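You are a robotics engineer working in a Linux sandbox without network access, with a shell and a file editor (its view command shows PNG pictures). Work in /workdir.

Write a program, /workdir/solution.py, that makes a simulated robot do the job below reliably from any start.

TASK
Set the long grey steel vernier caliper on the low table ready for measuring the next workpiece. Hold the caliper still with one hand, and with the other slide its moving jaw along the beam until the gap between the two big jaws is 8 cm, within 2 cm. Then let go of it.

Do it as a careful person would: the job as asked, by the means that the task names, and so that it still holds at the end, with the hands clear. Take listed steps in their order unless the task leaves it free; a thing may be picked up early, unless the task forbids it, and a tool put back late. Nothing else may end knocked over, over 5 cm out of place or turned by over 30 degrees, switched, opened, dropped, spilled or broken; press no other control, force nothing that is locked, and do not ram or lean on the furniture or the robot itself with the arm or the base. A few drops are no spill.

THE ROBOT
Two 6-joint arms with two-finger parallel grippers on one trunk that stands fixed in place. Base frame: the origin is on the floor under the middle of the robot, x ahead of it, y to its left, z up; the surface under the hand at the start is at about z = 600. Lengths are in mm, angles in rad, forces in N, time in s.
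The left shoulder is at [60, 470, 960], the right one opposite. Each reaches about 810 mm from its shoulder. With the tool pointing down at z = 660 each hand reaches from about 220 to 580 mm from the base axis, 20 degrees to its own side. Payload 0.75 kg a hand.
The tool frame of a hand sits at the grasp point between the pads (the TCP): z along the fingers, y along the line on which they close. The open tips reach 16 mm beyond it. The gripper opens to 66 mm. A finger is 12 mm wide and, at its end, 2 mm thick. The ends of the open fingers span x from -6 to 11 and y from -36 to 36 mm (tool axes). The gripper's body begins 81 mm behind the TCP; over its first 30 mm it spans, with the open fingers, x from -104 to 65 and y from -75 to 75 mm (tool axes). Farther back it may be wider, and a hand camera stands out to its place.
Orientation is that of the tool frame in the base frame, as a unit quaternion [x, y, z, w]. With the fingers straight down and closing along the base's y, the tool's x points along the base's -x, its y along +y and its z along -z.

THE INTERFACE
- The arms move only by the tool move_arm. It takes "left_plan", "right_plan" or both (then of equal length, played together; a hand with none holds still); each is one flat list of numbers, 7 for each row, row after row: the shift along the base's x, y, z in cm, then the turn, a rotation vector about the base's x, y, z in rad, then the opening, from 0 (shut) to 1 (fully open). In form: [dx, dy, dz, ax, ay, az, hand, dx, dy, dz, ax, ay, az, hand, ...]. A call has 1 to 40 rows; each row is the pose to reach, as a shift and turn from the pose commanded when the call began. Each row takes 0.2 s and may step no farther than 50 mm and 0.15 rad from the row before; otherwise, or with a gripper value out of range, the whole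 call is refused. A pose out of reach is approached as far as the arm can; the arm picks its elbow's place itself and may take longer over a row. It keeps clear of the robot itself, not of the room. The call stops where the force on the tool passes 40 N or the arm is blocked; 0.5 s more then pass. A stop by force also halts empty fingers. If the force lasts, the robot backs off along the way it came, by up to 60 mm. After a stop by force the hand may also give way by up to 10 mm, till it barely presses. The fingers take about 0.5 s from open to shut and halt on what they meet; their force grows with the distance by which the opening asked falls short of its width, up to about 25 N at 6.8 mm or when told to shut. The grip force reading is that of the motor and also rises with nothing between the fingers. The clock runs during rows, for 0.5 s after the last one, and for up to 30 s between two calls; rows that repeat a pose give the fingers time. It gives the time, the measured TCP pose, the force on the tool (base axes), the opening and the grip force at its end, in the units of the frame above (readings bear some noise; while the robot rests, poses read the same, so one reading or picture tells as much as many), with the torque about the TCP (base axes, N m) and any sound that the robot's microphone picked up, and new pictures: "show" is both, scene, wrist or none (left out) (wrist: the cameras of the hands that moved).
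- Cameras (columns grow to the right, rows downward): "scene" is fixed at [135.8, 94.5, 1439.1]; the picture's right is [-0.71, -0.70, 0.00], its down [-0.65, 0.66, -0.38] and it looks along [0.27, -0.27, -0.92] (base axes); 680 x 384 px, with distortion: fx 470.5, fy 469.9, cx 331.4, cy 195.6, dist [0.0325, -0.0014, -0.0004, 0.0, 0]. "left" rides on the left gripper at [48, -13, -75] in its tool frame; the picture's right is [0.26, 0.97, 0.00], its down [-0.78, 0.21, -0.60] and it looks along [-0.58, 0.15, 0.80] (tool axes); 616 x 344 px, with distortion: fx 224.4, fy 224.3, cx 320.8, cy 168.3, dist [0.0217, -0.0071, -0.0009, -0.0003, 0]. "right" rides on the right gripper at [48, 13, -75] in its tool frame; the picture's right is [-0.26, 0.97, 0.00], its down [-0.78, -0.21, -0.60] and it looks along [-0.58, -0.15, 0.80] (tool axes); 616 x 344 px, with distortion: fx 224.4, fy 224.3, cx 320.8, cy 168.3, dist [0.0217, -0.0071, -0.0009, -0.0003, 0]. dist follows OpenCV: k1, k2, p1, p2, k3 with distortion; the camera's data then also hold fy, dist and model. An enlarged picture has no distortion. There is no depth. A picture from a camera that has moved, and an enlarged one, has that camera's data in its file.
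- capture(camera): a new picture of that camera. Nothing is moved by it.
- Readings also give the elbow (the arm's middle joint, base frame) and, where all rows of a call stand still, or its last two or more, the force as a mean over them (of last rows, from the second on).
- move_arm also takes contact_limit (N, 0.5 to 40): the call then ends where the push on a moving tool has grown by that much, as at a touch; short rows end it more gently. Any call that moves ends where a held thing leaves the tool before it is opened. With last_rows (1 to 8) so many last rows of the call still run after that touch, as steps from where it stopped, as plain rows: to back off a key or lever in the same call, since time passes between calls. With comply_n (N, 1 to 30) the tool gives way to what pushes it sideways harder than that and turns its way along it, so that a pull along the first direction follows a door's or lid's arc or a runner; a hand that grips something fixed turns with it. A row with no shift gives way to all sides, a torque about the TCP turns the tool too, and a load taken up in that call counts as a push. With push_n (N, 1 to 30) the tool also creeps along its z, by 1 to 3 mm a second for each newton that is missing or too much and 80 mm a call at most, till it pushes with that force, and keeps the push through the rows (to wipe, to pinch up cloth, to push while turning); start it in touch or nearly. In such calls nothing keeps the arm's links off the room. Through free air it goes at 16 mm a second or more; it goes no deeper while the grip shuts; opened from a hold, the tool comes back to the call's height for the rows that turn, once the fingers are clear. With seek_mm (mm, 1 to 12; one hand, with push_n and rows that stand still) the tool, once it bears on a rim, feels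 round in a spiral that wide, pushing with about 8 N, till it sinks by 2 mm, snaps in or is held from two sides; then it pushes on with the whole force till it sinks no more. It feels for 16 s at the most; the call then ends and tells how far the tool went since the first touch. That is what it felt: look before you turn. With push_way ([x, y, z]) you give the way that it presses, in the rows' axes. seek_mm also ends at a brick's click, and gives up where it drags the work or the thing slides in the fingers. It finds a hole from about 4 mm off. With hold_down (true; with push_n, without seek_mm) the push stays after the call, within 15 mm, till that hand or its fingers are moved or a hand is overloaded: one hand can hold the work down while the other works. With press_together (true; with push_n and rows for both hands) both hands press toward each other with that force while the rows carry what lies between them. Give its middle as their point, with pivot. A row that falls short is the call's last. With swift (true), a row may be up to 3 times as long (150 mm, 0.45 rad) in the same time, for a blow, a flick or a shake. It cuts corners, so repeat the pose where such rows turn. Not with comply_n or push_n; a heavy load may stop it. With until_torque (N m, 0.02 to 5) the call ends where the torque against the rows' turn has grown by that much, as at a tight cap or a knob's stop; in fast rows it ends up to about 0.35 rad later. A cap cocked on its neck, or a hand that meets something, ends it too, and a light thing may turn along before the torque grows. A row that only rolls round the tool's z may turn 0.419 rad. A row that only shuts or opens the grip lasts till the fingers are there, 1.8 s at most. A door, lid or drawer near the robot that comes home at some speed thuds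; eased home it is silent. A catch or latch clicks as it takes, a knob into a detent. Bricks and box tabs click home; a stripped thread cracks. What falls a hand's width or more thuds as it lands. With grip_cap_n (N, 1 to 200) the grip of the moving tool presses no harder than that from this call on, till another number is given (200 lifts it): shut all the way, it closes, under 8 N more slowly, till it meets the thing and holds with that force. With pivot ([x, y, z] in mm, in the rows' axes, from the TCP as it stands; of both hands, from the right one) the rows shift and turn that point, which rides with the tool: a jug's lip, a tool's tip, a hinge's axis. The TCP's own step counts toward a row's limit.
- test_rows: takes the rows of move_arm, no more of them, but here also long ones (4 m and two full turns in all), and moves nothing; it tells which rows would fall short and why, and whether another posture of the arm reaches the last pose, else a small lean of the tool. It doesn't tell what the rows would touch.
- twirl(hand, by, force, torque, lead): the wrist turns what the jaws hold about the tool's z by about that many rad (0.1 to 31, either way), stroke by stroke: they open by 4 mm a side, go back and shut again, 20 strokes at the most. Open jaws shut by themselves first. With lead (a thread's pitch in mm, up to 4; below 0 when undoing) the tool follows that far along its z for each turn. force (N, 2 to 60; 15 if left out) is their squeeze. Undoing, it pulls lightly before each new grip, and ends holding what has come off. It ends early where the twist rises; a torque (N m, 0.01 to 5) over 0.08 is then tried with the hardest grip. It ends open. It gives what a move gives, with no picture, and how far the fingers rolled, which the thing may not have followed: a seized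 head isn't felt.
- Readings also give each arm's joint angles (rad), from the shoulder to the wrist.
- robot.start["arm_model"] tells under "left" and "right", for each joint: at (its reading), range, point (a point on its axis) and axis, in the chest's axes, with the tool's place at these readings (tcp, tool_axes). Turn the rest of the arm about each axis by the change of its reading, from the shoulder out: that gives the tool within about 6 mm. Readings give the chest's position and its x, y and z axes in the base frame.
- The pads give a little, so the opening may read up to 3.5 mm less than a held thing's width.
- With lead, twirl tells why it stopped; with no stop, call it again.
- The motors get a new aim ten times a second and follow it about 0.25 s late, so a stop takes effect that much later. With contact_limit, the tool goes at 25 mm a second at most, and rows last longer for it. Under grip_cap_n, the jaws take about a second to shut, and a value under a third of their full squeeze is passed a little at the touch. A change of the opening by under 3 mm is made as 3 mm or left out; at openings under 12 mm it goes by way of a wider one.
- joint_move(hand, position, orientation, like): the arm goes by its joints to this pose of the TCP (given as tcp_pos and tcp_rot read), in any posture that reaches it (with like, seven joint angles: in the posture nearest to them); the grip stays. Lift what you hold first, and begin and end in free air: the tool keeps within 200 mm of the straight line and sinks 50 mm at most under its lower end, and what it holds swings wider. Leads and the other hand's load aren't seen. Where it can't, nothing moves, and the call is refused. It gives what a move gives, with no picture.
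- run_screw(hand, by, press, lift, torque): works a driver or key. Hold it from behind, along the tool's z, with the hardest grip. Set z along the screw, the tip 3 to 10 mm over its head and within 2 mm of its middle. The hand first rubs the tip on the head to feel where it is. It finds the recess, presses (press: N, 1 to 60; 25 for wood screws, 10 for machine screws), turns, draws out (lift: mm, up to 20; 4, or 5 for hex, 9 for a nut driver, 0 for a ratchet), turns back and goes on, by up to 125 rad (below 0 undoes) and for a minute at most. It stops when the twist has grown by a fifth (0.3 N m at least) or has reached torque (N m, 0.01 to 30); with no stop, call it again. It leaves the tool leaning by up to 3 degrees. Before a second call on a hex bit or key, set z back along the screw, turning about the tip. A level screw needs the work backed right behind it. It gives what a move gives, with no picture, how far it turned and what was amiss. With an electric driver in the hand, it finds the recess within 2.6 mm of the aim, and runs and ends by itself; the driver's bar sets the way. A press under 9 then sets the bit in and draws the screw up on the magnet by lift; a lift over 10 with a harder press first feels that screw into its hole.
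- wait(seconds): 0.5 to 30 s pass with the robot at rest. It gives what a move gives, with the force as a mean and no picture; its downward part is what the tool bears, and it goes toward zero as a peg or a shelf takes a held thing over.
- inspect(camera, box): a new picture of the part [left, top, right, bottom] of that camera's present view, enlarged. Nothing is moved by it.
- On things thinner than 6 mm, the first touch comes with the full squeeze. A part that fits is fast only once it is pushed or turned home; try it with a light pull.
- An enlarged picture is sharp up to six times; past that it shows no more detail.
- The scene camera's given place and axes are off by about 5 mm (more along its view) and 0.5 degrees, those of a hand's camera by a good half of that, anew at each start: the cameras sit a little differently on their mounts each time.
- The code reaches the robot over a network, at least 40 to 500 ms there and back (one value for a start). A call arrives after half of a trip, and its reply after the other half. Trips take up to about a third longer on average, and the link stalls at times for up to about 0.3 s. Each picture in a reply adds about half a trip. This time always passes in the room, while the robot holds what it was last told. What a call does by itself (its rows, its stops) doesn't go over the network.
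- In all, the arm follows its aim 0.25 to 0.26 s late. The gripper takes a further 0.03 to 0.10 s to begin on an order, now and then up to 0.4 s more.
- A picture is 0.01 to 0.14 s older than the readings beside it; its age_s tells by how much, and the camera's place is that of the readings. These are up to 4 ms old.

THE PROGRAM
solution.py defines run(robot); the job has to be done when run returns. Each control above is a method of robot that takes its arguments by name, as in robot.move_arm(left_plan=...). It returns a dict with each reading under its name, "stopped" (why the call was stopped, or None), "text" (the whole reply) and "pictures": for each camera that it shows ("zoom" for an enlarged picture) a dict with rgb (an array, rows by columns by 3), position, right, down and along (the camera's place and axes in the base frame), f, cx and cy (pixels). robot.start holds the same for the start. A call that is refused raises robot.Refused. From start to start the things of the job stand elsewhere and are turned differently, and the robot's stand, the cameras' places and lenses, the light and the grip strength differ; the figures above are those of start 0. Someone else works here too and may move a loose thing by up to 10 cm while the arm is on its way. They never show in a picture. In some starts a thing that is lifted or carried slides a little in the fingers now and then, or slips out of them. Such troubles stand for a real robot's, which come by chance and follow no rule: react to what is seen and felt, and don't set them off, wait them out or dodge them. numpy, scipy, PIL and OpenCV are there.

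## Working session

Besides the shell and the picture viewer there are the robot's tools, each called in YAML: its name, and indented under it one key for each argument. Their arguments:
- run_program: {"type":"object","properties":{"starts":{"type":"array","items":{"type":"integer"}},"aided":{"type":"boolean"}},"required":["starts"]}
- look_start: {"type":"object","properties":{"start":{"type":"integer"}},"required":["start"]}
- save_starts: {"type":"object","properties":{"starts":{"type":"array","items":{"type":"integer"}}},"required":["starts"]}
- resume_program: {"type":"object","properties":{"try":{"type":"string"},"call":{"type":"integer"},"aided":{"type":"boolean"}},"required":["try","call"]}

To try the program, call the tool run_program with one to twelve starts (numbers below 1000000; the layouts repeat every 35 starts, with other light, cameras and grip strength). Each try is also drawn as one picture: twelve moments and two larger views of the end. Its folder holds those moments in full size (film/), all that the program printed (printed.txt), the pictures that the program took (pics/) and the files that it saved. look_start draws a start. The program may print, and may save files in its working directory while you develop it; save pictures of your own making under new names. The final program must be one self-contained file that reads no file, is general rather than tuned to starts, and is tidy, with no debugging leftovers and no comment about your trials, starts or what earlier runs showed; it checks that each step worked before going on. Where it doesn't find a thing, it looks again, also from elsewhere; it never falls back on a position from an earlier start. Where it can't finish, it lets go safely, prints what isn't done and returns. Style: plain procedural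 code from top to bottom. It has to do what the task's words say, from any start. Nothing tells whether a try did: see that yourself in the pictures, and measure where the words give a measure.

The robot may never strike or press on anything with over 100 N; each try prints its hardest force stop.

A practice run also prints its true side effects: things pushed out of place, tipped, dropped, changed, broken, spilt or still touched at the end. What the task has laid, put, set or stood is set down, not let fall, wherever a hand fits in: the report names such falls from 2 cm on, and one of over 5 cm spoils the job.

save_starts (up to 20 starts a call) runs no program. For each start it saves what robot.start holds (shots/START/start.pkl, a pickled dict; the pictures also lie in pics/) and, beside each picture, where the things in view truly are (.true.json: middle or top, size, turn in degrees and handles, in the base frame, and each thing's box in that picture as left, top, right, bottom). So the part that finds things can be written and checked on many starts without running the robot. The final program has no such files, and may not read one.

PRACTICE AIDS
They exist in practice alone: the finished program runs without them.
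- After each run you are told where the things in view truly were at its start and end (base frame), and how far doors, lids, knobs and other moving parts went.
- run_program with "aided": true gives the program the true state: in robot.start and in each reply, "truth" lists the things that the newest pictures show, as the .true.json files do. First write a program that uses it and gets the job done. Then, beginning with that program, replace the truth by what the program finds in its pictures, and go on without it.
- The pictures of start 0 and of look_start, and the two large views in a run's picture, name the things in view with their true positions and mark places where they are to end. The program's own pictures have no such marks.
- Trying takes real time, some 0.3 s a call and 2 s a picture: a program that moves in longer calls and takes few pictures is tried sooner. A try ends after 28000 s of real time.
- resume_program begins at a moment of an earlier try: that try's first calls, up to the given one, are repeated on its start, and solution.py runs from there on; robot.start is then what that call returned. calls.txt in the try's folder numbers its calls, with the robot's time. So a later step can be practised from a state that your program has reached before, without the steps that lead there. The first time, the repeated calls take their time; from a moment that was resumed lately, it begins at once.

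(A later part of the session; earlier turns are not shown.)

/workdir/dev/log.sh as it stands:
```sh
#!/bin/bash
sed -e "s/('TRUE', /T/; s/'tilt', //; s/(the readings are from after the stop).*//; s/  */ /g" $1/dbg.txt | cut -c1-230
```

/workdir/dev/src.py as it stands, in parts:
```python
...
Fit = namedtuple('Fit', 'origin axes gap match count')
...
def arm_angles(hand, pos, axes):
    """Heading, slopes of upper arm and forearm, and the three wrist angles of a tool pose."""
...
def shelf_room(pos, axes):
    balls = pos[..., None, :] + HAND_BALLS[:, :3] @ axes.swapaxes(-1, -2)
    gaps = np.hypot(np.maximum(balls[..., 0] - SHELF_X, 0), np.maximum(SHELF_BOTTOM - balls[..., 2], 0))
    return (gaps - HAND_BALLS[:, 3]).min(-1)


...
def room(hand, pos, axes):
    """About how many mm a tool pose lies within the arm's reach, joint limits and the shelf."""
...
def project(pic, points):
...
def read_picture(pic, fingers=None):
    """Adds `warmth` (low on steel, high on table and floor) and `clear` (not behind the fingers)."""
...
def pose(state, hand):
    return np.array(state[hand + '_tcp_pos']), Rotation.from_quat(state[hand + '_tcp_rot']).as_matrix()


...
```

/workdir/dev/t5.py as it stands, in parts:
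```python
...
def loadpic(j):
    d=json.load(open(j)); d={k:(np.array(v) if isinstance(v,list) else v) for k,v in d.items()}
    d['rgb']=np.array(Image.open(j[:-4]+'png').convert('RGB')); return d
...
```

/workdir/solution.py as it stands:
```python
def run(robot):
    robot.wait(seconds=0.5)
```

View /workdir/dev/a.png

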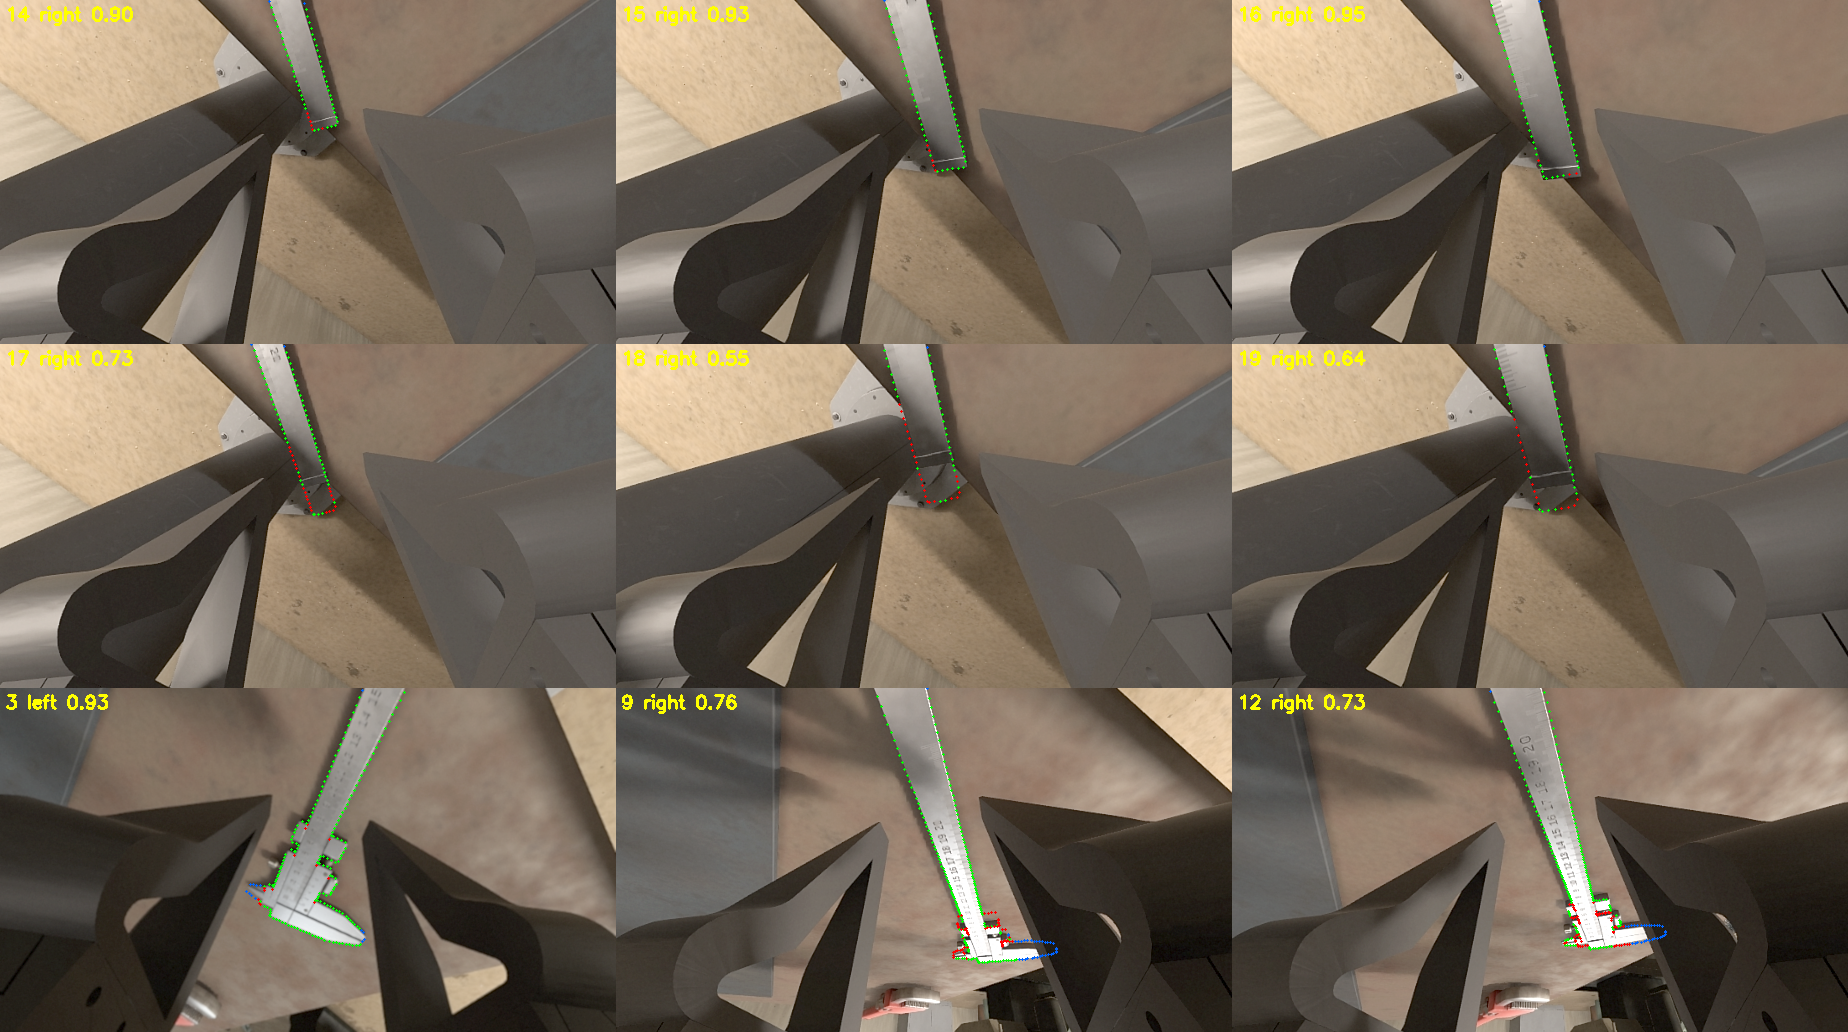

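View /workdir/dev/b.png

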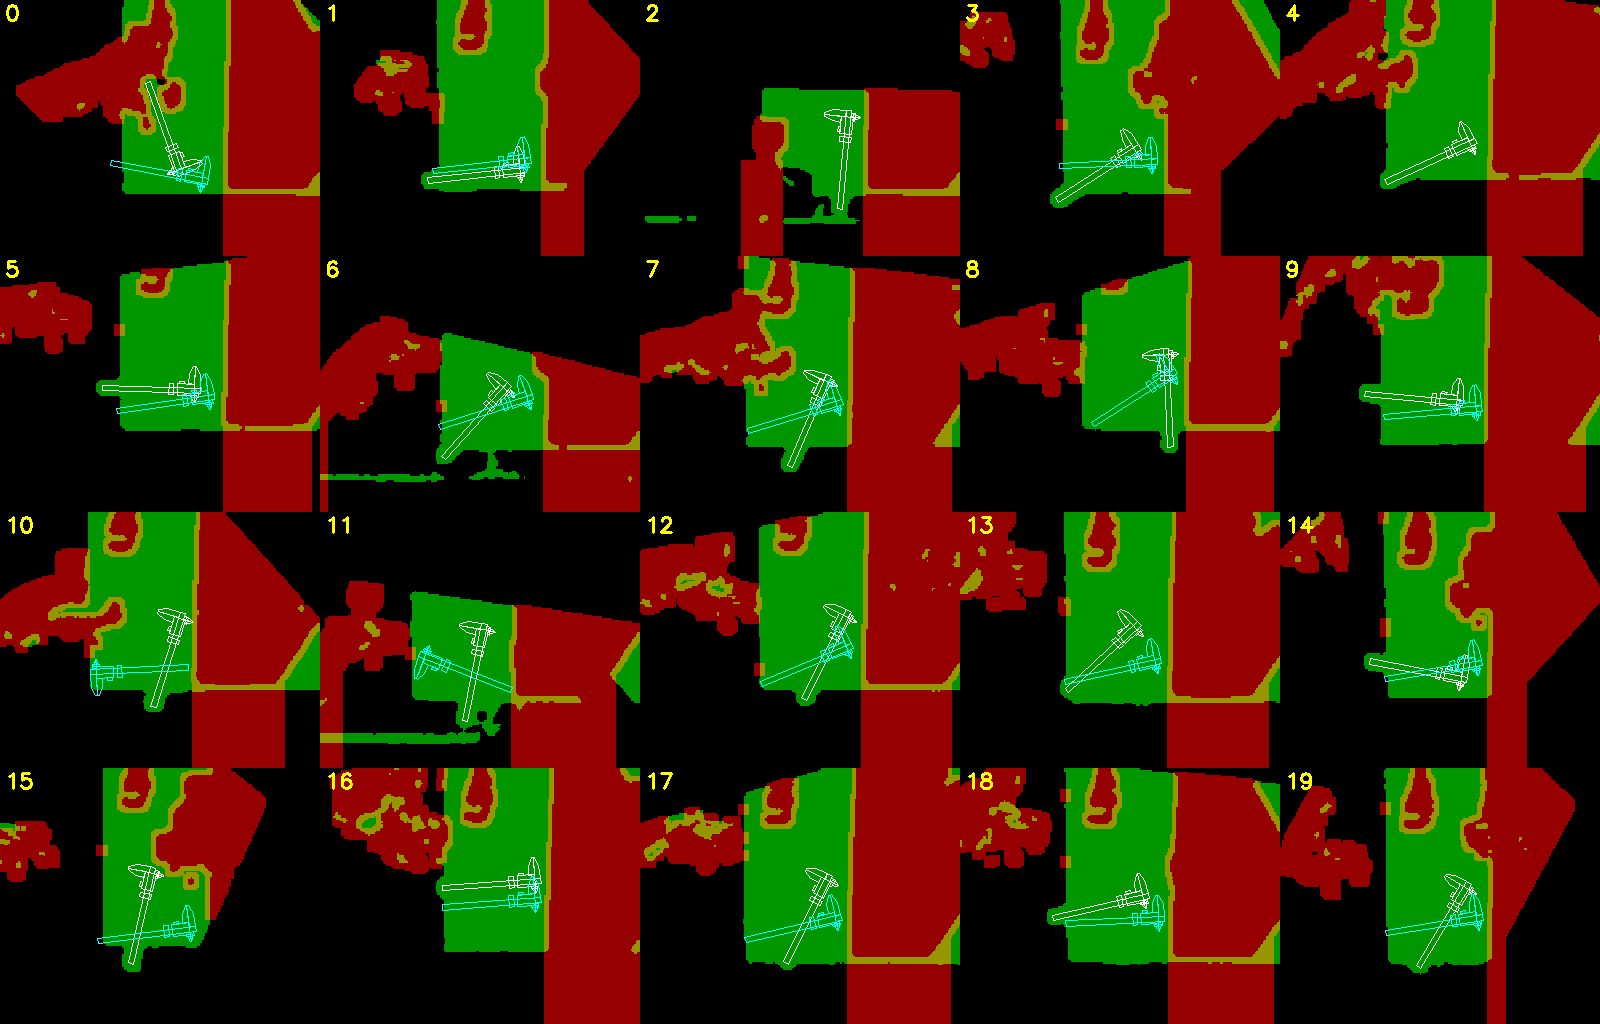

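```bash
cd /workdir; for r in runs/009_start11 runs/01[0-9]_* runs/02[0-2]_*; do echo "== $r: $(head -1 $r/calls.txt | cut -c1-80) | $(grep -c . $r/calls.txt) calls | $(grep -o 'np.array(\[[-0-9.]*,[-0-9.]*,np.radians([-0-9.]*)' $r/solution.py)"; [ -f $r/dbg.txt ] && dev/log.sh $r | grep -E "^ scene|from home" | sed -e 's/.*) T/T/' | tr '\n' ' ' | cut -c1-600; echo; done
```

```text
== runs/009_start11: 1 6.6 s move_arm | 164 calls | 
T[438.0, -10.0], 169.0, 0, [600.0, 607.0], 2.0) T[490.0, -17.0], -175.0, 0, [600.0, 607.0], 5.4) T[470.0, 106.0], -141.0, 0, [600.0, 607.0], 5.4) T[470.0, 106.0], -141.0, 0, [600.0, 607.0], 5.4) T[470.0, 106.0], -141.0, 0, [600.0, 607.0], 5.4) T[458.0, 193.0], -121.0, 0, [600.0, 607.0], 5.4) T[467.0, 186.0], -123.0, 0, [600.0, 607.0], 80.3) T[491.0, 18.0], -169.0, 0, [600.0, 607.0], 78.5)  from home 22.2 

== runs/010_start11: 1 6.6 s move_arm | 166 calls | np.array([501.7,-20.3,np.radians(-175.5)
T[491.0, 18.0], -169.0, 0, [600.0, 607.0], 78.5)  from home 22.1 

== runs/011_start11: 1 6.6 s move_arm | 191 calls | np.array([501.7,-20.3,np.radians(-175.5)
T[491.0, 18.0], -169.0, 0, [600.0, 607.0], 78.5) T[488.0, -20.0], -175.0, 0, [600.0, 607.0], 78.3)  from home 3.5 

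== runs/012_start11: 1 6.6 s move_arm | 191 calls | np.array([518.000000,-20.000000,np.radians(185.000000)
T[491.0, 18.0], -169.0, 0, [600.0, 607.0], 78.5) T[508.0, -21.0], -175.0, 0, [600.0, 607.0], 78.9)  from home 3.7 

== runs/013_start11: 1 6.6 s move_arm | 190 calls | np.array([502.000000,20.000000,np.radians(185.000000)
T[491.0, 18.0], -169.0, 0, [600.0, 607.0], 78.5) T[493.0, 22.0], -175.0, 0, [600.0, 607.0], 78.5)  from home 3.2 

== runs/014_start11: 1 6.6 s move_arm | 192 calls | np.array([465.000000,-20.000000,np.radians(185.000000)
T[491.0, 18.0], -169.0, 0, [600.0, 607.0], 78.5) T[452.0, -20.0], -175.0, 0, [600.0, 607.0], 74.3)  from home 2.3 

== runs/015_start4: 1 6.2 s move_arm | 102 calls | np.array([400.000000,-109.000000,np.radians(115.000000)
T[364.0, -104.0], 115.0, 0, [600.0, 607.0], 78.9) T[415.0, -108.0], 121.0, 0, [600.0, 607.0], 83.5) T[405.0, -101.0], 115.0, 0, [600.0, 607.0], 82.4)  from home 3.6 

== runs/016_start4: 1 6.2 s move_arm | 79 calls | np.array([425.000000,-109.000000,np.radians(115.000000)
T[364.0, -104.0], 115.0, 0, [600.0, 607.0], 78.9) T[430.0, -105.0], 115.0, 0, [600.0, 608.0], 78.9)  from home 1.1 

== runs/017_start4: 1 6.2 s move_arm | 81 calls | np.array([360.000000,-109.000000,np.radians(92.000000)
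T[364.0, -104.0], 115.0, 0, [600.0, 607.0], 78.9) T[365.0, -102.0], 90.0, 0, [600.0, 607.0], 78.8)  from home 7.1 

== runs/018_start11: 1 6.6 s move_arm | 191 calls | np.array([502.000000,-20.000000,np.radians(194.000000)
T[491.0, 18.0], -169.0, 0, [600.0, 607.0], 78.5) T[490.0, -14.0], -166.0, 0, [600.0, 607.0], 77.8)  from home 3.6 

== runs/019_start11: 1 6.6 s move_arm | 191 calls | np.array([565.000000,-10.000000,np.radians(185.000000)
T[491.0, 18.0], -169.0, 0, [600.0, 607.0], 78.5) T[507.0, 15.0], -170.0, 0, [600.0, 607.0], 78.7)  from home 45.8 

== runs/020_start5: 1 5.0 s move_arm | 85 calls | 

== runs/021_start5: 1 5.0 s move_arm | 165 calls | 

== runs/022_start11: 1 6.6 s move_arm | 9 calls | 
```

```bash
cd /workdir; for r in runs/009_start11 runs/008_start5 runs/009_start15 runs/009_start8 runs/009_start2 runs/009_start0 runs/008_start4; do echo "== $r"; dev/log.sh $r | grep -vE "^ (sight|search|miss)" | head -9 | cut -c1-190; done
```

```text
== runs/009_start11
 6.6 left d [-26.1 136.9 34.2] [-0.4 -1. 16.8] -> [398.5 373.8 817.4] F [11.5, -4.5, -5.3] w 66.1 T[438.0, -10.0], 169.0, 0, [600.0, 607.0], 2.0) 
 6.6 right d [ 4.3 -243.1 -57.1] [ 0.4 -0.6 -29.7] -> [ 397.7 -374.5 817.3] F [15.4, 5.1, -6.6] w 66.1 T[438.0, -10.0], 169.0, 0, [600.0, 607.0], 2.0) 
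 scene ([449.8, -14.6, 600.8], [168.5, -0.0, 0.0], 'gap 3.2 match 0.85 n 358') T[438.0, -10.0], 169.0, 0, [600.0, 607.0], 2.0)
 found scene ([450.1, -14.0, 601.2], [168.4, -0.1, 0.1], 'gap 2.4 match 0.88 n 377')
 goal [454.9 178.2 238.4] dist 146.5
 GRASP left 145 [0. 5.] 0
 18.3 left d [ -90.2 -357.2 -151.5] [ -5.5 -0.9 -28.1] -> [312.9 22.8 671. ] F [-7.9, 13.1, 7.1] w 42.9 T[490.0, -17.0], -175.0, 0, [600.0, 607.0], 5.4) 
 SETBACK the caliper is not where it was seen
 26.9 left d [ 87.1 353.2 149. ] [ 5. 1.8 41.1] -> [396.7 370. 814.6] F [11.3, -4.7, -6.8] w 66.1 T[490.0, -17.0], -175.0, 0, [600.0, 607.0], 5.4) 
== runs/008_start5
== runs/009_start15
 6.4 left d [-24.9 150.3 -9.4] [-0.5 -1. 18.4] -> [399.2 374.3 817.5] F [13.4, -4.7, -4.6] w 66.0 T[490.0, 15.0], 167.0, 0, [600.0, 607.0], 2.0) 
 6.4 right d [ 5.6 -239.4 -56.7] [ 0.3 -0.6 -29.5] -> [ 397. -373.6 819.5] F [13.2, 4.3, -5.7] w 66.0 T[490.0, 15.0], 167.0, 0, [600.0, 607.0], 2.0) 
 scene ([488.8, 21.3, 600.0], [166.9, -0.1, 0.0], 'gap 2.8 match 0.91 n 382') T[490.0, 15.0], 167.0, 0, [600.0, 607.0], 2.0)
 found scene ([488.5, 20.8, 600.0], [167.0, -0.1, 0.0], 'gap 1.7 match 0.97 n 414')
 goal [ 342.2 -127.4 97. ] dist 126.7
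 GRASP left 145 [12. 0.] 0
 17.8 left d [ -54. -320.4 -150.6] [ -0. -12.8 -30.9] -> [346.9 61.1 673.7] F [-6.3, 11.4, 7.2] w 43.0 T[490.0, 15.0], 167.0, 0, [600.0, 607.0], 2.0) 
 19.5 left d [ 4. -8.9 -32. ] [ 3.6 -0.1 -5.1] -> [350.3 51.9 640.4] F [-7.4, 12.6, 8.5] w 43.0 T[490.0, 15.0], 167.0, 0, [600.0, 607.0], 2.0) 
 20.5 left d [ 0.6 0.3 -7.7] [ 0.5 -0.3 -0.1] -> [351.4 50.9 632.4] F [-5.3, 13.7, 9.1] w 43.0 T[490.0, 15.0], 167.0, 0, [600.0, 607.0], 2.0) 
== runs/009_start8
 7.3 left d [ 53.5 308.5 8.4] [-0.6 -0.8 39.1] -> [398.4 373.2 819.3] F [14.1, -4.4, -5.6] w 65.9 T[496.0, -138.0], -177.0, 0, [600.0, 607.0], 2.0) 
 7.3 right d [ 5.8 17. -47.6] [ 0. -0.8 2.7] -> [ 402.2 -376.9 825. ] F [2.8, 0.9, 5.7] w 65.9 T[496.0, -138.0], -177.0, 0, [600.0, 607.0], 2.0) 
 scene ([510.3, -143.9, 600.8], [-177.4, 0.0, -0.0], 'gap 3.1 match 0.91 n 381') T[496.0, -138.0], -177.0, 0, [600.0, 607.0], 2.0)
 found scene ([509.1, -142.6, 602.3], [-177.0, -0.0, -0.0], 'gap 2.0 match 0.94 n 403')
 goal [ 359.9 -150.7 -257. ] dist 207.1
 GRASP right 125 [-12. 0.] 0
 18.6 right d [ -15.9 227.9 -158.1] [-1. 12.7 0.6] -> [ 383.8 -152.5 662.8] F [-11.3, -11.4, 6.0] w 43.0 T[565.0, -126.0], -176.0, 0, [600.0, 608.0], 6.5) 
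 21.3 right d [ 33.6 13.3 -14. ] [ 2.5 -0.1 -6.2] -> [ 416.2 -137.1 648.1] F [-14.2, -11.2, 7.2] w 43.0 T[593.0, -122.0], -176.0, 0, [600.0, 607.0], 6.5) 
 22.6 right d [ 1.2 -2.1 -8.3] [ 0.2 -0.2 -0.6] -> [ 416.1 -139.2 640.1] F [-12.0, -9.3, 9.2] w 43.0 T[593.0, -122.0], -176.0, 0, [600.0, 607.0], 6.5) 
== runs/009_start2
 8.4 left d [111.4 364.2 -22.9] [-0.5 -0.6 48. ] -> [397.1 373.3 820.3] F [14.3, -5.7, -5.7] w 65.9 T[455.0, -150.0], 176.0, 0, [600.0, 607.0], 2.0) 
 8.4 right d [43.3 -2.8 27.4] [ 0.1 -0.7 -2.4] -> [ 399.5 -375.4 820.5] F [-8.7, -1.9, 1.5] w 65.9 T[455.0, -150.0], 176.0, 0, [600.0, 607.0], 2.0) 
 scene ([454.2, -153.2, 601.4], [174.7, -0.0, -0.0], 'gap 3.5 match 0.88 n 372') T[455.0, -150.0], 176.0, 0, [600.0, 607.0], 2.0)
 found scene ([454.3, -152.3, 603.5], [174.9, -0.1, -0.0], 'gap 2.6 match 0.91 n 389')
 goal [ 340.6 -152.5 104.9] dist 182.1
 GRASP right 125 [0. 0.] 0
 18.9 right d [ -69.7 234.1 -154.5] [-0.2 0.2 -2.5] -> [ 329.3 -146.7 665.4] F [-6.7, -9.0, 8.2] w 42.9 T[455.0, -150.0], 176.0, 0, [600.0, 607.0], 2.0) 
 20.6 right d [ 0.4 -3. -18.3] [-1.3 0.4 -5.1] -> [ 329.4 -147.1 648.2] F [-6.4, -9.5, 6.7] w 42.9 T[455.0, -150.0], 176.0, 0, [600.0, 607.0], 2.0) 
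 21.9 right d [ 0.3 -2.6 -10.1] [-0.2 -0. -0.1] -> [ 328.8 -150.1 638.4] F [-5.5, -6.6, 7.9] w 42.9 T[455.0, -150.0], 176.0, 0, [600.0, 607.0], 2.0) 
== runs/009_start0
 7.2 left d [ 54.9 298.9 -38.7] [-0.4 -0.6 38.6] -> [396.8 373. 818.3] F [14.6, -5.0, -6.3] w 65.9 T[257.0, -64.0], 20.0, 0, [600.0, 607.0], 2.0) 
 7.2 right d [-23. -96.4 -67.3] [ 0.2 -0.9 -12.1] -> [ 398.4 -374.6 816.4] F [14.1, 4.9, -5.1] w 65.9 T[257.0, -64.0], 20.0, 0, [600.0, 607.0], 2.0) 
 scene ([251.0, -65.3, 600.7], [19.4, -0.0, 0.0], 'gap 3.9 match 0.95 n 397') T[257.0, -64.0], 20.0, 0, [600.0, 607.0], 2.0)
 found scene ([251.8, -65.6, 598.9], [19.4, 0.0, 0.0], 'gap 2.0 match 0.95 n 407')
 goal [ 377.3 -181.2 99.5] dist 147.5
 GRASP right 125 [-12. 5.] 1
 18.6 right d [ -30.3 348.7 -149.6] [ 6.3 -12.2 30.6] -> [369.4 -32.9 670.4] F [-8.2, -14.3, 8.0] w 43.0 T[257.0, -64.0], 20.0, 0, [600.0, 607.0], 2.0) 
 20.4 right d [ 0.2 4.4 -26.2] [-0.1 0.5 -1.5] -> [369.6 -28.9 644.8] F [-8.5, -14.2, 8.6] w 43.0 T[257.0, -64.0], 20.0, 0, [600.0, 607.0], 2.0) 
 21.4 right d [-0. 0.4 -9.6] [ 0. -0.1 -0.4] -> [369.6 -28.6 635.7] F [-7.2, -13.5, 9.7] w 43.0 T[257.0, -64.0], 20.0, 0, [600.0, 607.0], 2.0) 
== runs/008_start4sed: can't read runs/008_start5/dbg.txt: No such file or directory
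sed: can't read runs/008_start4/dbg.txt: No such file or directory
```

```bash
cd /workdir; for r in runs/009_start8 runs/009_start15 runs/009_start2 runs/009_start0; do echo "== $r"; dev/log.sh $r | grep -E "^ (scene|goal|GRASP|SETBACK|from home|miss)" | cut -c1-190; done; ls runs/020_start5 runs/021_start5; tail -3 runs/021_start5/printed.txt; cat runs/022_start11/solution.py | head; cat runs/020_start5/solution.py | head -20
```

```text
== runs/009_start8
 scene ([510.3, -143.9, 600.8], [-177.4, 0.0, -0.0], 'gap 3.1 match 0.91 n 381') T[496.0, -138.0], -177.0, 0, [600.0, 607.0], 2.0)
 goal [ 359.9 -150.7 -257. ] dist 207.1
 GRASP right 125 [-12. 0.] 0
 SETBACK the caliper is out of reach
 scene ([610.1, -126.9, 600.8], [-175.9, -0.1, 0.0], 'gap 7.4 match 0.88 n 441') T[593.0, -122.0], -176.0, 0, [600.0, 607.0], 6.5)
 goal [320.7 120.7 -96.1] dist 230.3
 GRASP right 185 [0. 0.] 0
 miss [ 7.9 -0.9 -0.9] [-1.1 -0.4 0.8] stalls 1
 scene ([327.6, 114.8, 601.4], [-96.0, 0.0, -0.0], 'gap 6.5 match 0.92 n 390') T[315.0, 117.0], -96.0, 0, [600.0, 607.0], 6.0)
 GRASP right 289.0 [0. 0.] 1
 miss [ 2. -0.2 0.7] [ 0.1 0.3 -0.3] stalls 1
 GRASP left 97.0 [-30. 0.] 0
 miss [-1.1 -0.6 -6.7] [ 2.2 0.2 -0. ] stalls 0
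 scene ([326.7, 113.1, 601.5], [-95.9, -0.0, -0.0], 'gap 79.5 match 0.91 n 475') T[314.0, 116.0], -96.0, 0, [600.0, 608.0], 79.2)
 goal [ 606.8 -139.1 -188.1] dist 229.4 left 29.0
 GRASP right 205 [0. 0.] 0
 miss [ 2.6 -0.9 -0.4] [-0.4 -0.2 -0.5] stalls 1
 scene ([619.9, -124.0, 601.4], [172.3, -0.1, 0.0], 'gap 81.2 match 0.91 n 472') T[603.0, -120.0], 172.0, 0, [600.0, 607.0], 79.1)
 goal [ 608. -126.9 -176.1] dist 40.9 left 0.0
 GRASP right 205 [12. 0.] 0
 miss [ 2. 0.7 -0.2] [-0.4 -0.1 -0. ] stalls 2
 scene ([607.9, -131.4, 601.1], [-176.3, -0.0, -0.0], 'gap 80.8 match 0.88 n 460') T[591.0, -127.0], -176.0, 0, [600.0, 608.0], 78.8)
 from home 4.7
== runs/009_start15
 scene ([488.8, 21.3, 600.0], [166.9, -0.1, 0.0], 'gap 2.8 match 0.91 n 382') T[490.0, 15.0], 167.0, 0, [600.0, 607.0], 2.0)
 goal [ 342.2 -127.4 97. ] dist 126.7
 GRASP left 145 [12. 0.] 0
 miss [ 0.1 -0.6 4. ] [-0.8 -0.3 -0.5] stalls 1
 scene ([344.4, -128.1, 601.8], [97.1, 0.0, -0.1], 'gap 3.5 match 0.98 n 409') T[346.0, -133.0], 97.0, 0, [600.0, 607.0], 2.0)
 GRASP left 289.0 [0. 0.] 1
 miss [ 1.2 -1. -0.1] [ 1. -0.2 -0.8] stalls 1
 GRASP right 94.5 [-30. -4.] 0
 miss [ 0.8 -1.2 -1.6] [-0.2 -0.1 -0.6] stalls 1
 scene ([348.3, -126.8, 602.6], [98.0, 0.0, -0.1], 'gap 77.6 match 0.98 n 510') T[349.0, -132.0], 98.0, 0, [600.0, 607.0], 76.5)
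 goal [488.5 20.8 167. ] dist 124.6 left 0.0
 GRASP left 205 [0. 0.] 0
 miss [9.7 1.1 4.1] [ 0.4 -0.5 -0.1] stalls 1
 scene ([491.2, 23.2, 599.4], [166.2, -0.1, -0.0], 'gap 76.6 match 0.92 n 477') T[491.0, 16.0], 166.0, 0, [600.0, 607.0], 75.9)
 from home 5.1
== runs/009_start2
 scene ([454.2, -153.2, 601.4], [174.7, -0.0, -0.0], 'gap 3.5 match 0.88 n 372') T[455.0, -150.0], 176.0, 0, [600.0, 607.0], 2.0)
 goal [ 340.6 -152.5 104.9] dist 182.1
 GRASP right 125 [0. 0.] 0
 miss [2.1 0.6 4.2] [-0.4 -0.1 0.7] stalls 1
 scene ([329.2, -153.6, 601.1], [104.4, -0.0, 0.0], 'gap 4.7 match 0.93 n 394') T[330.0, -153.0], 105.0, 0, [600.0, 607.0], 2.0)
 GRASP left 289.0 [0. 7.] 1
 miss [-1.1 0.7 8.4] [ 0.1 -0.3 0.1] stalls 1
 GRASP right 94.7 [-30. 0.] 0
 miss [1.9 1.7 3.1] [-0.2 -0. 0.3] stalls 1
 scene ([333.3, -150.2, 601.5], [105.1, -0.1, 0.0], 'gap 81.4 match 0.89 n 461') T[335.0, -149.0], 106.0, 0, [600.0, 607.0], 80.6)
 goal [ 454.3 -152.3 175. ] dist 184.7 left 0.0
 GRASP right 65 [0. 0.] 0
 miss [1.4 0.9 4.1] [ 0.1 0.3 -0. ] stalls 1
 scene ([461.7, -153.2, 601.9], [174.2, -0.0, -0.0], 'gap 81.7 match 0.89 n 465') T[463.0, -151.0], 175.0, 0, [600.0, 607.0], 81.2)
 from home 8.0
== runs/009_start0
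 scene ([251.0, -65.3, 600.7], [19.4, -0.0, 0.0], 'gap 3.9 match 0.95 n 397') T[257.0, -64.0], 20.0, 0, [600.0, 607.0], 2.0)
 goal [ 377.3 -181.2 99.5] dist 147.5
 GRASP right 125 [-12. 5.] 1
 miss [-7.6 -0.4 2.1] [-0.2 0. -0.4] stalls 2
 scene ([375.7, -174.8, 598.7], [99.5, 0.1, -0.1], 'gap 4.3 match 0.95 n 400') T[381.0, -172.0], 100.0, 0, [600.0, 607.0], 3.2)
 GRASP left 289.0 [0. 0.] 1
 miss [ 0.1 -0.7 2.1] [ 0. -0.1 -0.3] stalls 1
 GRASP right 94.5 [-30. 0.] 0
 miss [-0.5 -1.1 0.2] [0.5 0.4 0.3] stalls 1
 scene ([381.0, -171.8, 599.5], [100.6, 0.1, -0.1], 'gap 79.8 match 0.93 n 484') T[386.0, -169.0], 101.0, 0, [600.0, 607.0], 80.5)
 goal [251.8 -65.6 19.4] dist 148.5 left 0.0
 GRASP right 65 [0. 0.] 1
 miss [-0.5 0.1 2.5] [0.8 0. 0.3] stalls 1
 scene ([245.6, -67.5, 601.3], [19.9, -0.0, 0.0], 'gap 81.3 match 0.90 n 470') T[251.0, -65.0], 20.0, 0, [600.0, 607.0], 80.5)
 from home 5.8
runs/020_start5:
calls.txt
film
film.png
pics
printed.txt
solution.py

runs/021_start5:
calls.txt
film
film.png
pics
printed.txt
solution.py
def run(robot):
    robot.wait(seconds=0.5)
def run(robot):
    robot.wait(seconds=0.5)
```

```bash
cd /workdir; tail -22 runs/009_start10/calls.txt | head -12; grep -m2 "out of reach" runs/009_start10/dbg.txt | cut -c1-600; cat > /tmp/probe.py <<'E'
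exec(open('/workdir/dev/src.py').read().split('def run(robot)')[0])
E
python3 - <<'E'
s=open('/workdir/dev/src.py').read().split('def run(robot)')[0]
s+='''
def run(robot):
    state=dict(robot.start); state.update(robot.wait(seconds=0.5))
    pos,axes=pose(state,'right'); print(pos,axes.round(2),shelf_room(pos,axes),room('right',pos,axes),np.degrees(arm_angles('right',pos,axes)).round(), state['right_joint angles'])
    for d in [(0,0,0),(10,0,0),(20,0,0),(40,0,0),(0,0,10),(20,0,20),(40,0,20),(40,0,10),(0,0,-10),(0,-20,0),(0,20,0),(60,0,20)]:
        rows=[[*(np.array(d)*s/10),0,0,0,1] for s in (0.25,0.5,0.75,1)]
        print(d, shelf_room(pos+d,axes).round(), robot.test_rows(right_plan=np.ravel(rows).tolist())['text'][:400])
'''
open('/workdir/solution.py','w').write(s)
E
```

```text
180 336.7 s move_arm
181 337.8 s move_arm
182 338.1 s capture
183 339.4 s move_arm
184 340.7 s move_arm
185 342.2 s move_arm
186 344.0 s move_arm
187 345.3 s move_arm
188 346.9 s move_arm
189 348.2 s move_arm
190 349.5 s move_arm
191 350.5 s move_arm
      348.2 right d [26.1  2.8 34.9] [ 0.8 -0.4 -0.1] -> [236.2 -72.  647.1] F [2.6, 8.7, -12.8] w 26.0 ('TRUE', [378.0, 208.0], -119.0, 'tilt', 0, [600.0, 607.0], 83.8) right hand out of reach, approached as far as the arm can: row 3 (row 3: the arm would meet the robot's body; short by 11.0 mm and 0.0 rad) 
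    SETBACK a pose was out of reach
```

resume_program:
  try: "009_start10"
  call: 188
  aided: true

```text
start 10: the program ran to its end; ended at 348 s after 13 calls; force stops 0; side effects: caliper was pushed out of place; picture: runs/024_start10/film.png
truly, at the start (base frame, mm): long vernier caliper middle [342.0, -3.0, 604.0], turned 162.0 degrees; long vernier caliper slider middle [442.0, -36.0, 603.0], slid to 2.0 (shut 0.0, open 200.0); long vernier caliper lock screw middle [422.0, -71.0, 605.0], turned to 0.0 degrees (shut 0.0, open 90.0); dark steel plate middle [595.0, -313.0, 603.0], turned 90.0 degrees; pipe wrench middle [830.0, 105.0, 615.0], turned 176.0 degrees
truly, at the end (base frame, mm): long vernier caliper middle [293.0, 84.0, 604.0], turned -122.0 degrees; long vernier caliper slider middle [350.0, 173.0, 603.0], slid to 0.7 (shut 0.0, open 200.0); dark steel plate middle [595.0, -313.0, 603.0], turned 90.0 degrees
truly, parts that move: long vernier caliper slider slides from 0 (shut) to 200 (open) mm: 2 at the start, 0 to 2 on the way, 0.7 at the end; long vernier caliper lock screw turns from 0 (shut) to 90 (open) degrees: 0 at the start, 0 to 0 on the way, 0 at the end
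[231.5 -71.1 636.6] [[ 0.45  0.89 -0.05]
 [ 0.88 -0.43  0.2 ]
 [ 0.16 -0.14 -0.98]] 8.964470214611588 8.964470214611588 [ 63.  28. -64.  26.  19. 156.] [1.1, 0.894, 0.0, 1.794, 0.452, 0.33, 2.714]
(0, 0, 0) 9.0 every row is in reach
(10, 0, 0) 16.0 every row is in reach
(20, 0, 0) 23.0 every row is in reach
(40, 0, 0) 39.0 every row is in reach
(0, 0, 10) 2.0 every row is in reach
(20, 0, 20) 11.0 every row is in reach
(40, 0, 20) 30.0 every row is in reach
(40, 0, 10) 34.0 every row is in reach
(0, 0, -10) 17.0 every row is in reach
(0, -20, 0) 9.0 every row is in reach
(0, 20, 0) 9.0 every row is in reach
(60, 0, 20) 50.0 every row is in reach
```

```bash
cd /workdir/dev; cat > t6.py <<'E'
from src import *
import glob
from PIL import Image
# warmth of steel / table / arm in scene pictures
for run in ('009_start10','009_start8','009_start11','009_start15','009_start2','009_start0'):
    L=pickle.load(open('../runs/%s/log.pkl'%run,'rb'))
    import json
    js=sorted(glob.glob('../runs/%s/pics/*scene.json'%run))
    from t5 import loadpic
    pic=read_picture(loadpic(js[0]))
    fit=Fit(*[e for e in L if e[0]=='scene'][0][3])
    def samp(pic,v):
        spots=fit.origin+np.array([(u,v,7) for u in range(5,305,5)])@fit.axes.T
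        px=project(pic,spots); return map_coordinates(pic['warmth'],[px[:,1],px[:,0]],order=1)
    print(run,'steel',np.percentile(samp(pic,0),[5,50,95]).round(2),'table',np.percentile(samp(pic,45),[5,50,95]).round(2))
    for f in sorted(glob.glob('../runs/%s/film/*'%run))[:3]:
        rgb=np.array(Image.open(f).convert('RGB'))
        if rgb.shape==pic['rgb'].shape:
            p2=read_picture(dict(pic,rgb=rgb)); print('   ',f.split('/')[-1],np.percentile(samp(p2,0)-samp(pic,0),[0,50,90,100]).round(2))
        else: print(f,rgb.shape)
E
python3 t6.py
```

```text
009_start10 steel [0.16 0.17 0.18] table [0.18 0.47 0.51]
../runs/009_start10/film/00_0s.png (400, 640, 3)
../runs/009_start10/film/01_25s.png (400, 640, 3)
../runs/009_start10/film/02_42s.png (400, 640, 3)
009_start8 steel [0.09 0.11 0.13] table [0.39 0.43 0.54]
../runs/009_start8/film/00_0s.png (400, 640, 3)
../runs/009_start8/film/01_25s.png (400, 640, 3)
../runs/009_start8/film/02_46s.png (400, 640, 3)
009_start11 steel [0.16 0.17 0.23] table [0.46 0.51 0.57]
../runs/009_start11/film/00_0s.png (400, 640, 3)
../runs/009_start11/film/01_27s.png (400, 640, 3)
../runs/009_start11/film/02_51s.png (400, 640, 3)
009_start15 steel [0.14 0.16 0.21] table [0.45 0.48 0.57]
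../runs/009_start15/film/00_0s.png (400, 640, 3)
../runs/009_start15/film/01_18s.png (400, 640, 3)
../runs/009_start15/film/02_30s.png (400, 640, 3)
009_start2 steel [0.15 0.16 0.18] table [0.16 0.46 0.5 ]
../runs/009_start2/film/00_0s.png (400, 640, 3)
../runs/009_start2/film/01_19s.png (400, 640, 3)
../runs/009_start2/film/02_30s.png (400, 640, 3)
009_start0 steel [0.2  0.22 0.43] table [0.21 0.49 0.55]
../runs/009_start0/film/00_0s.png (400, 640, 3)
../runs/009_start0/film/01_19s.png (400, 640, 3)
../runs/009_start0/film/02_29s.png (400, 640, 3)
```

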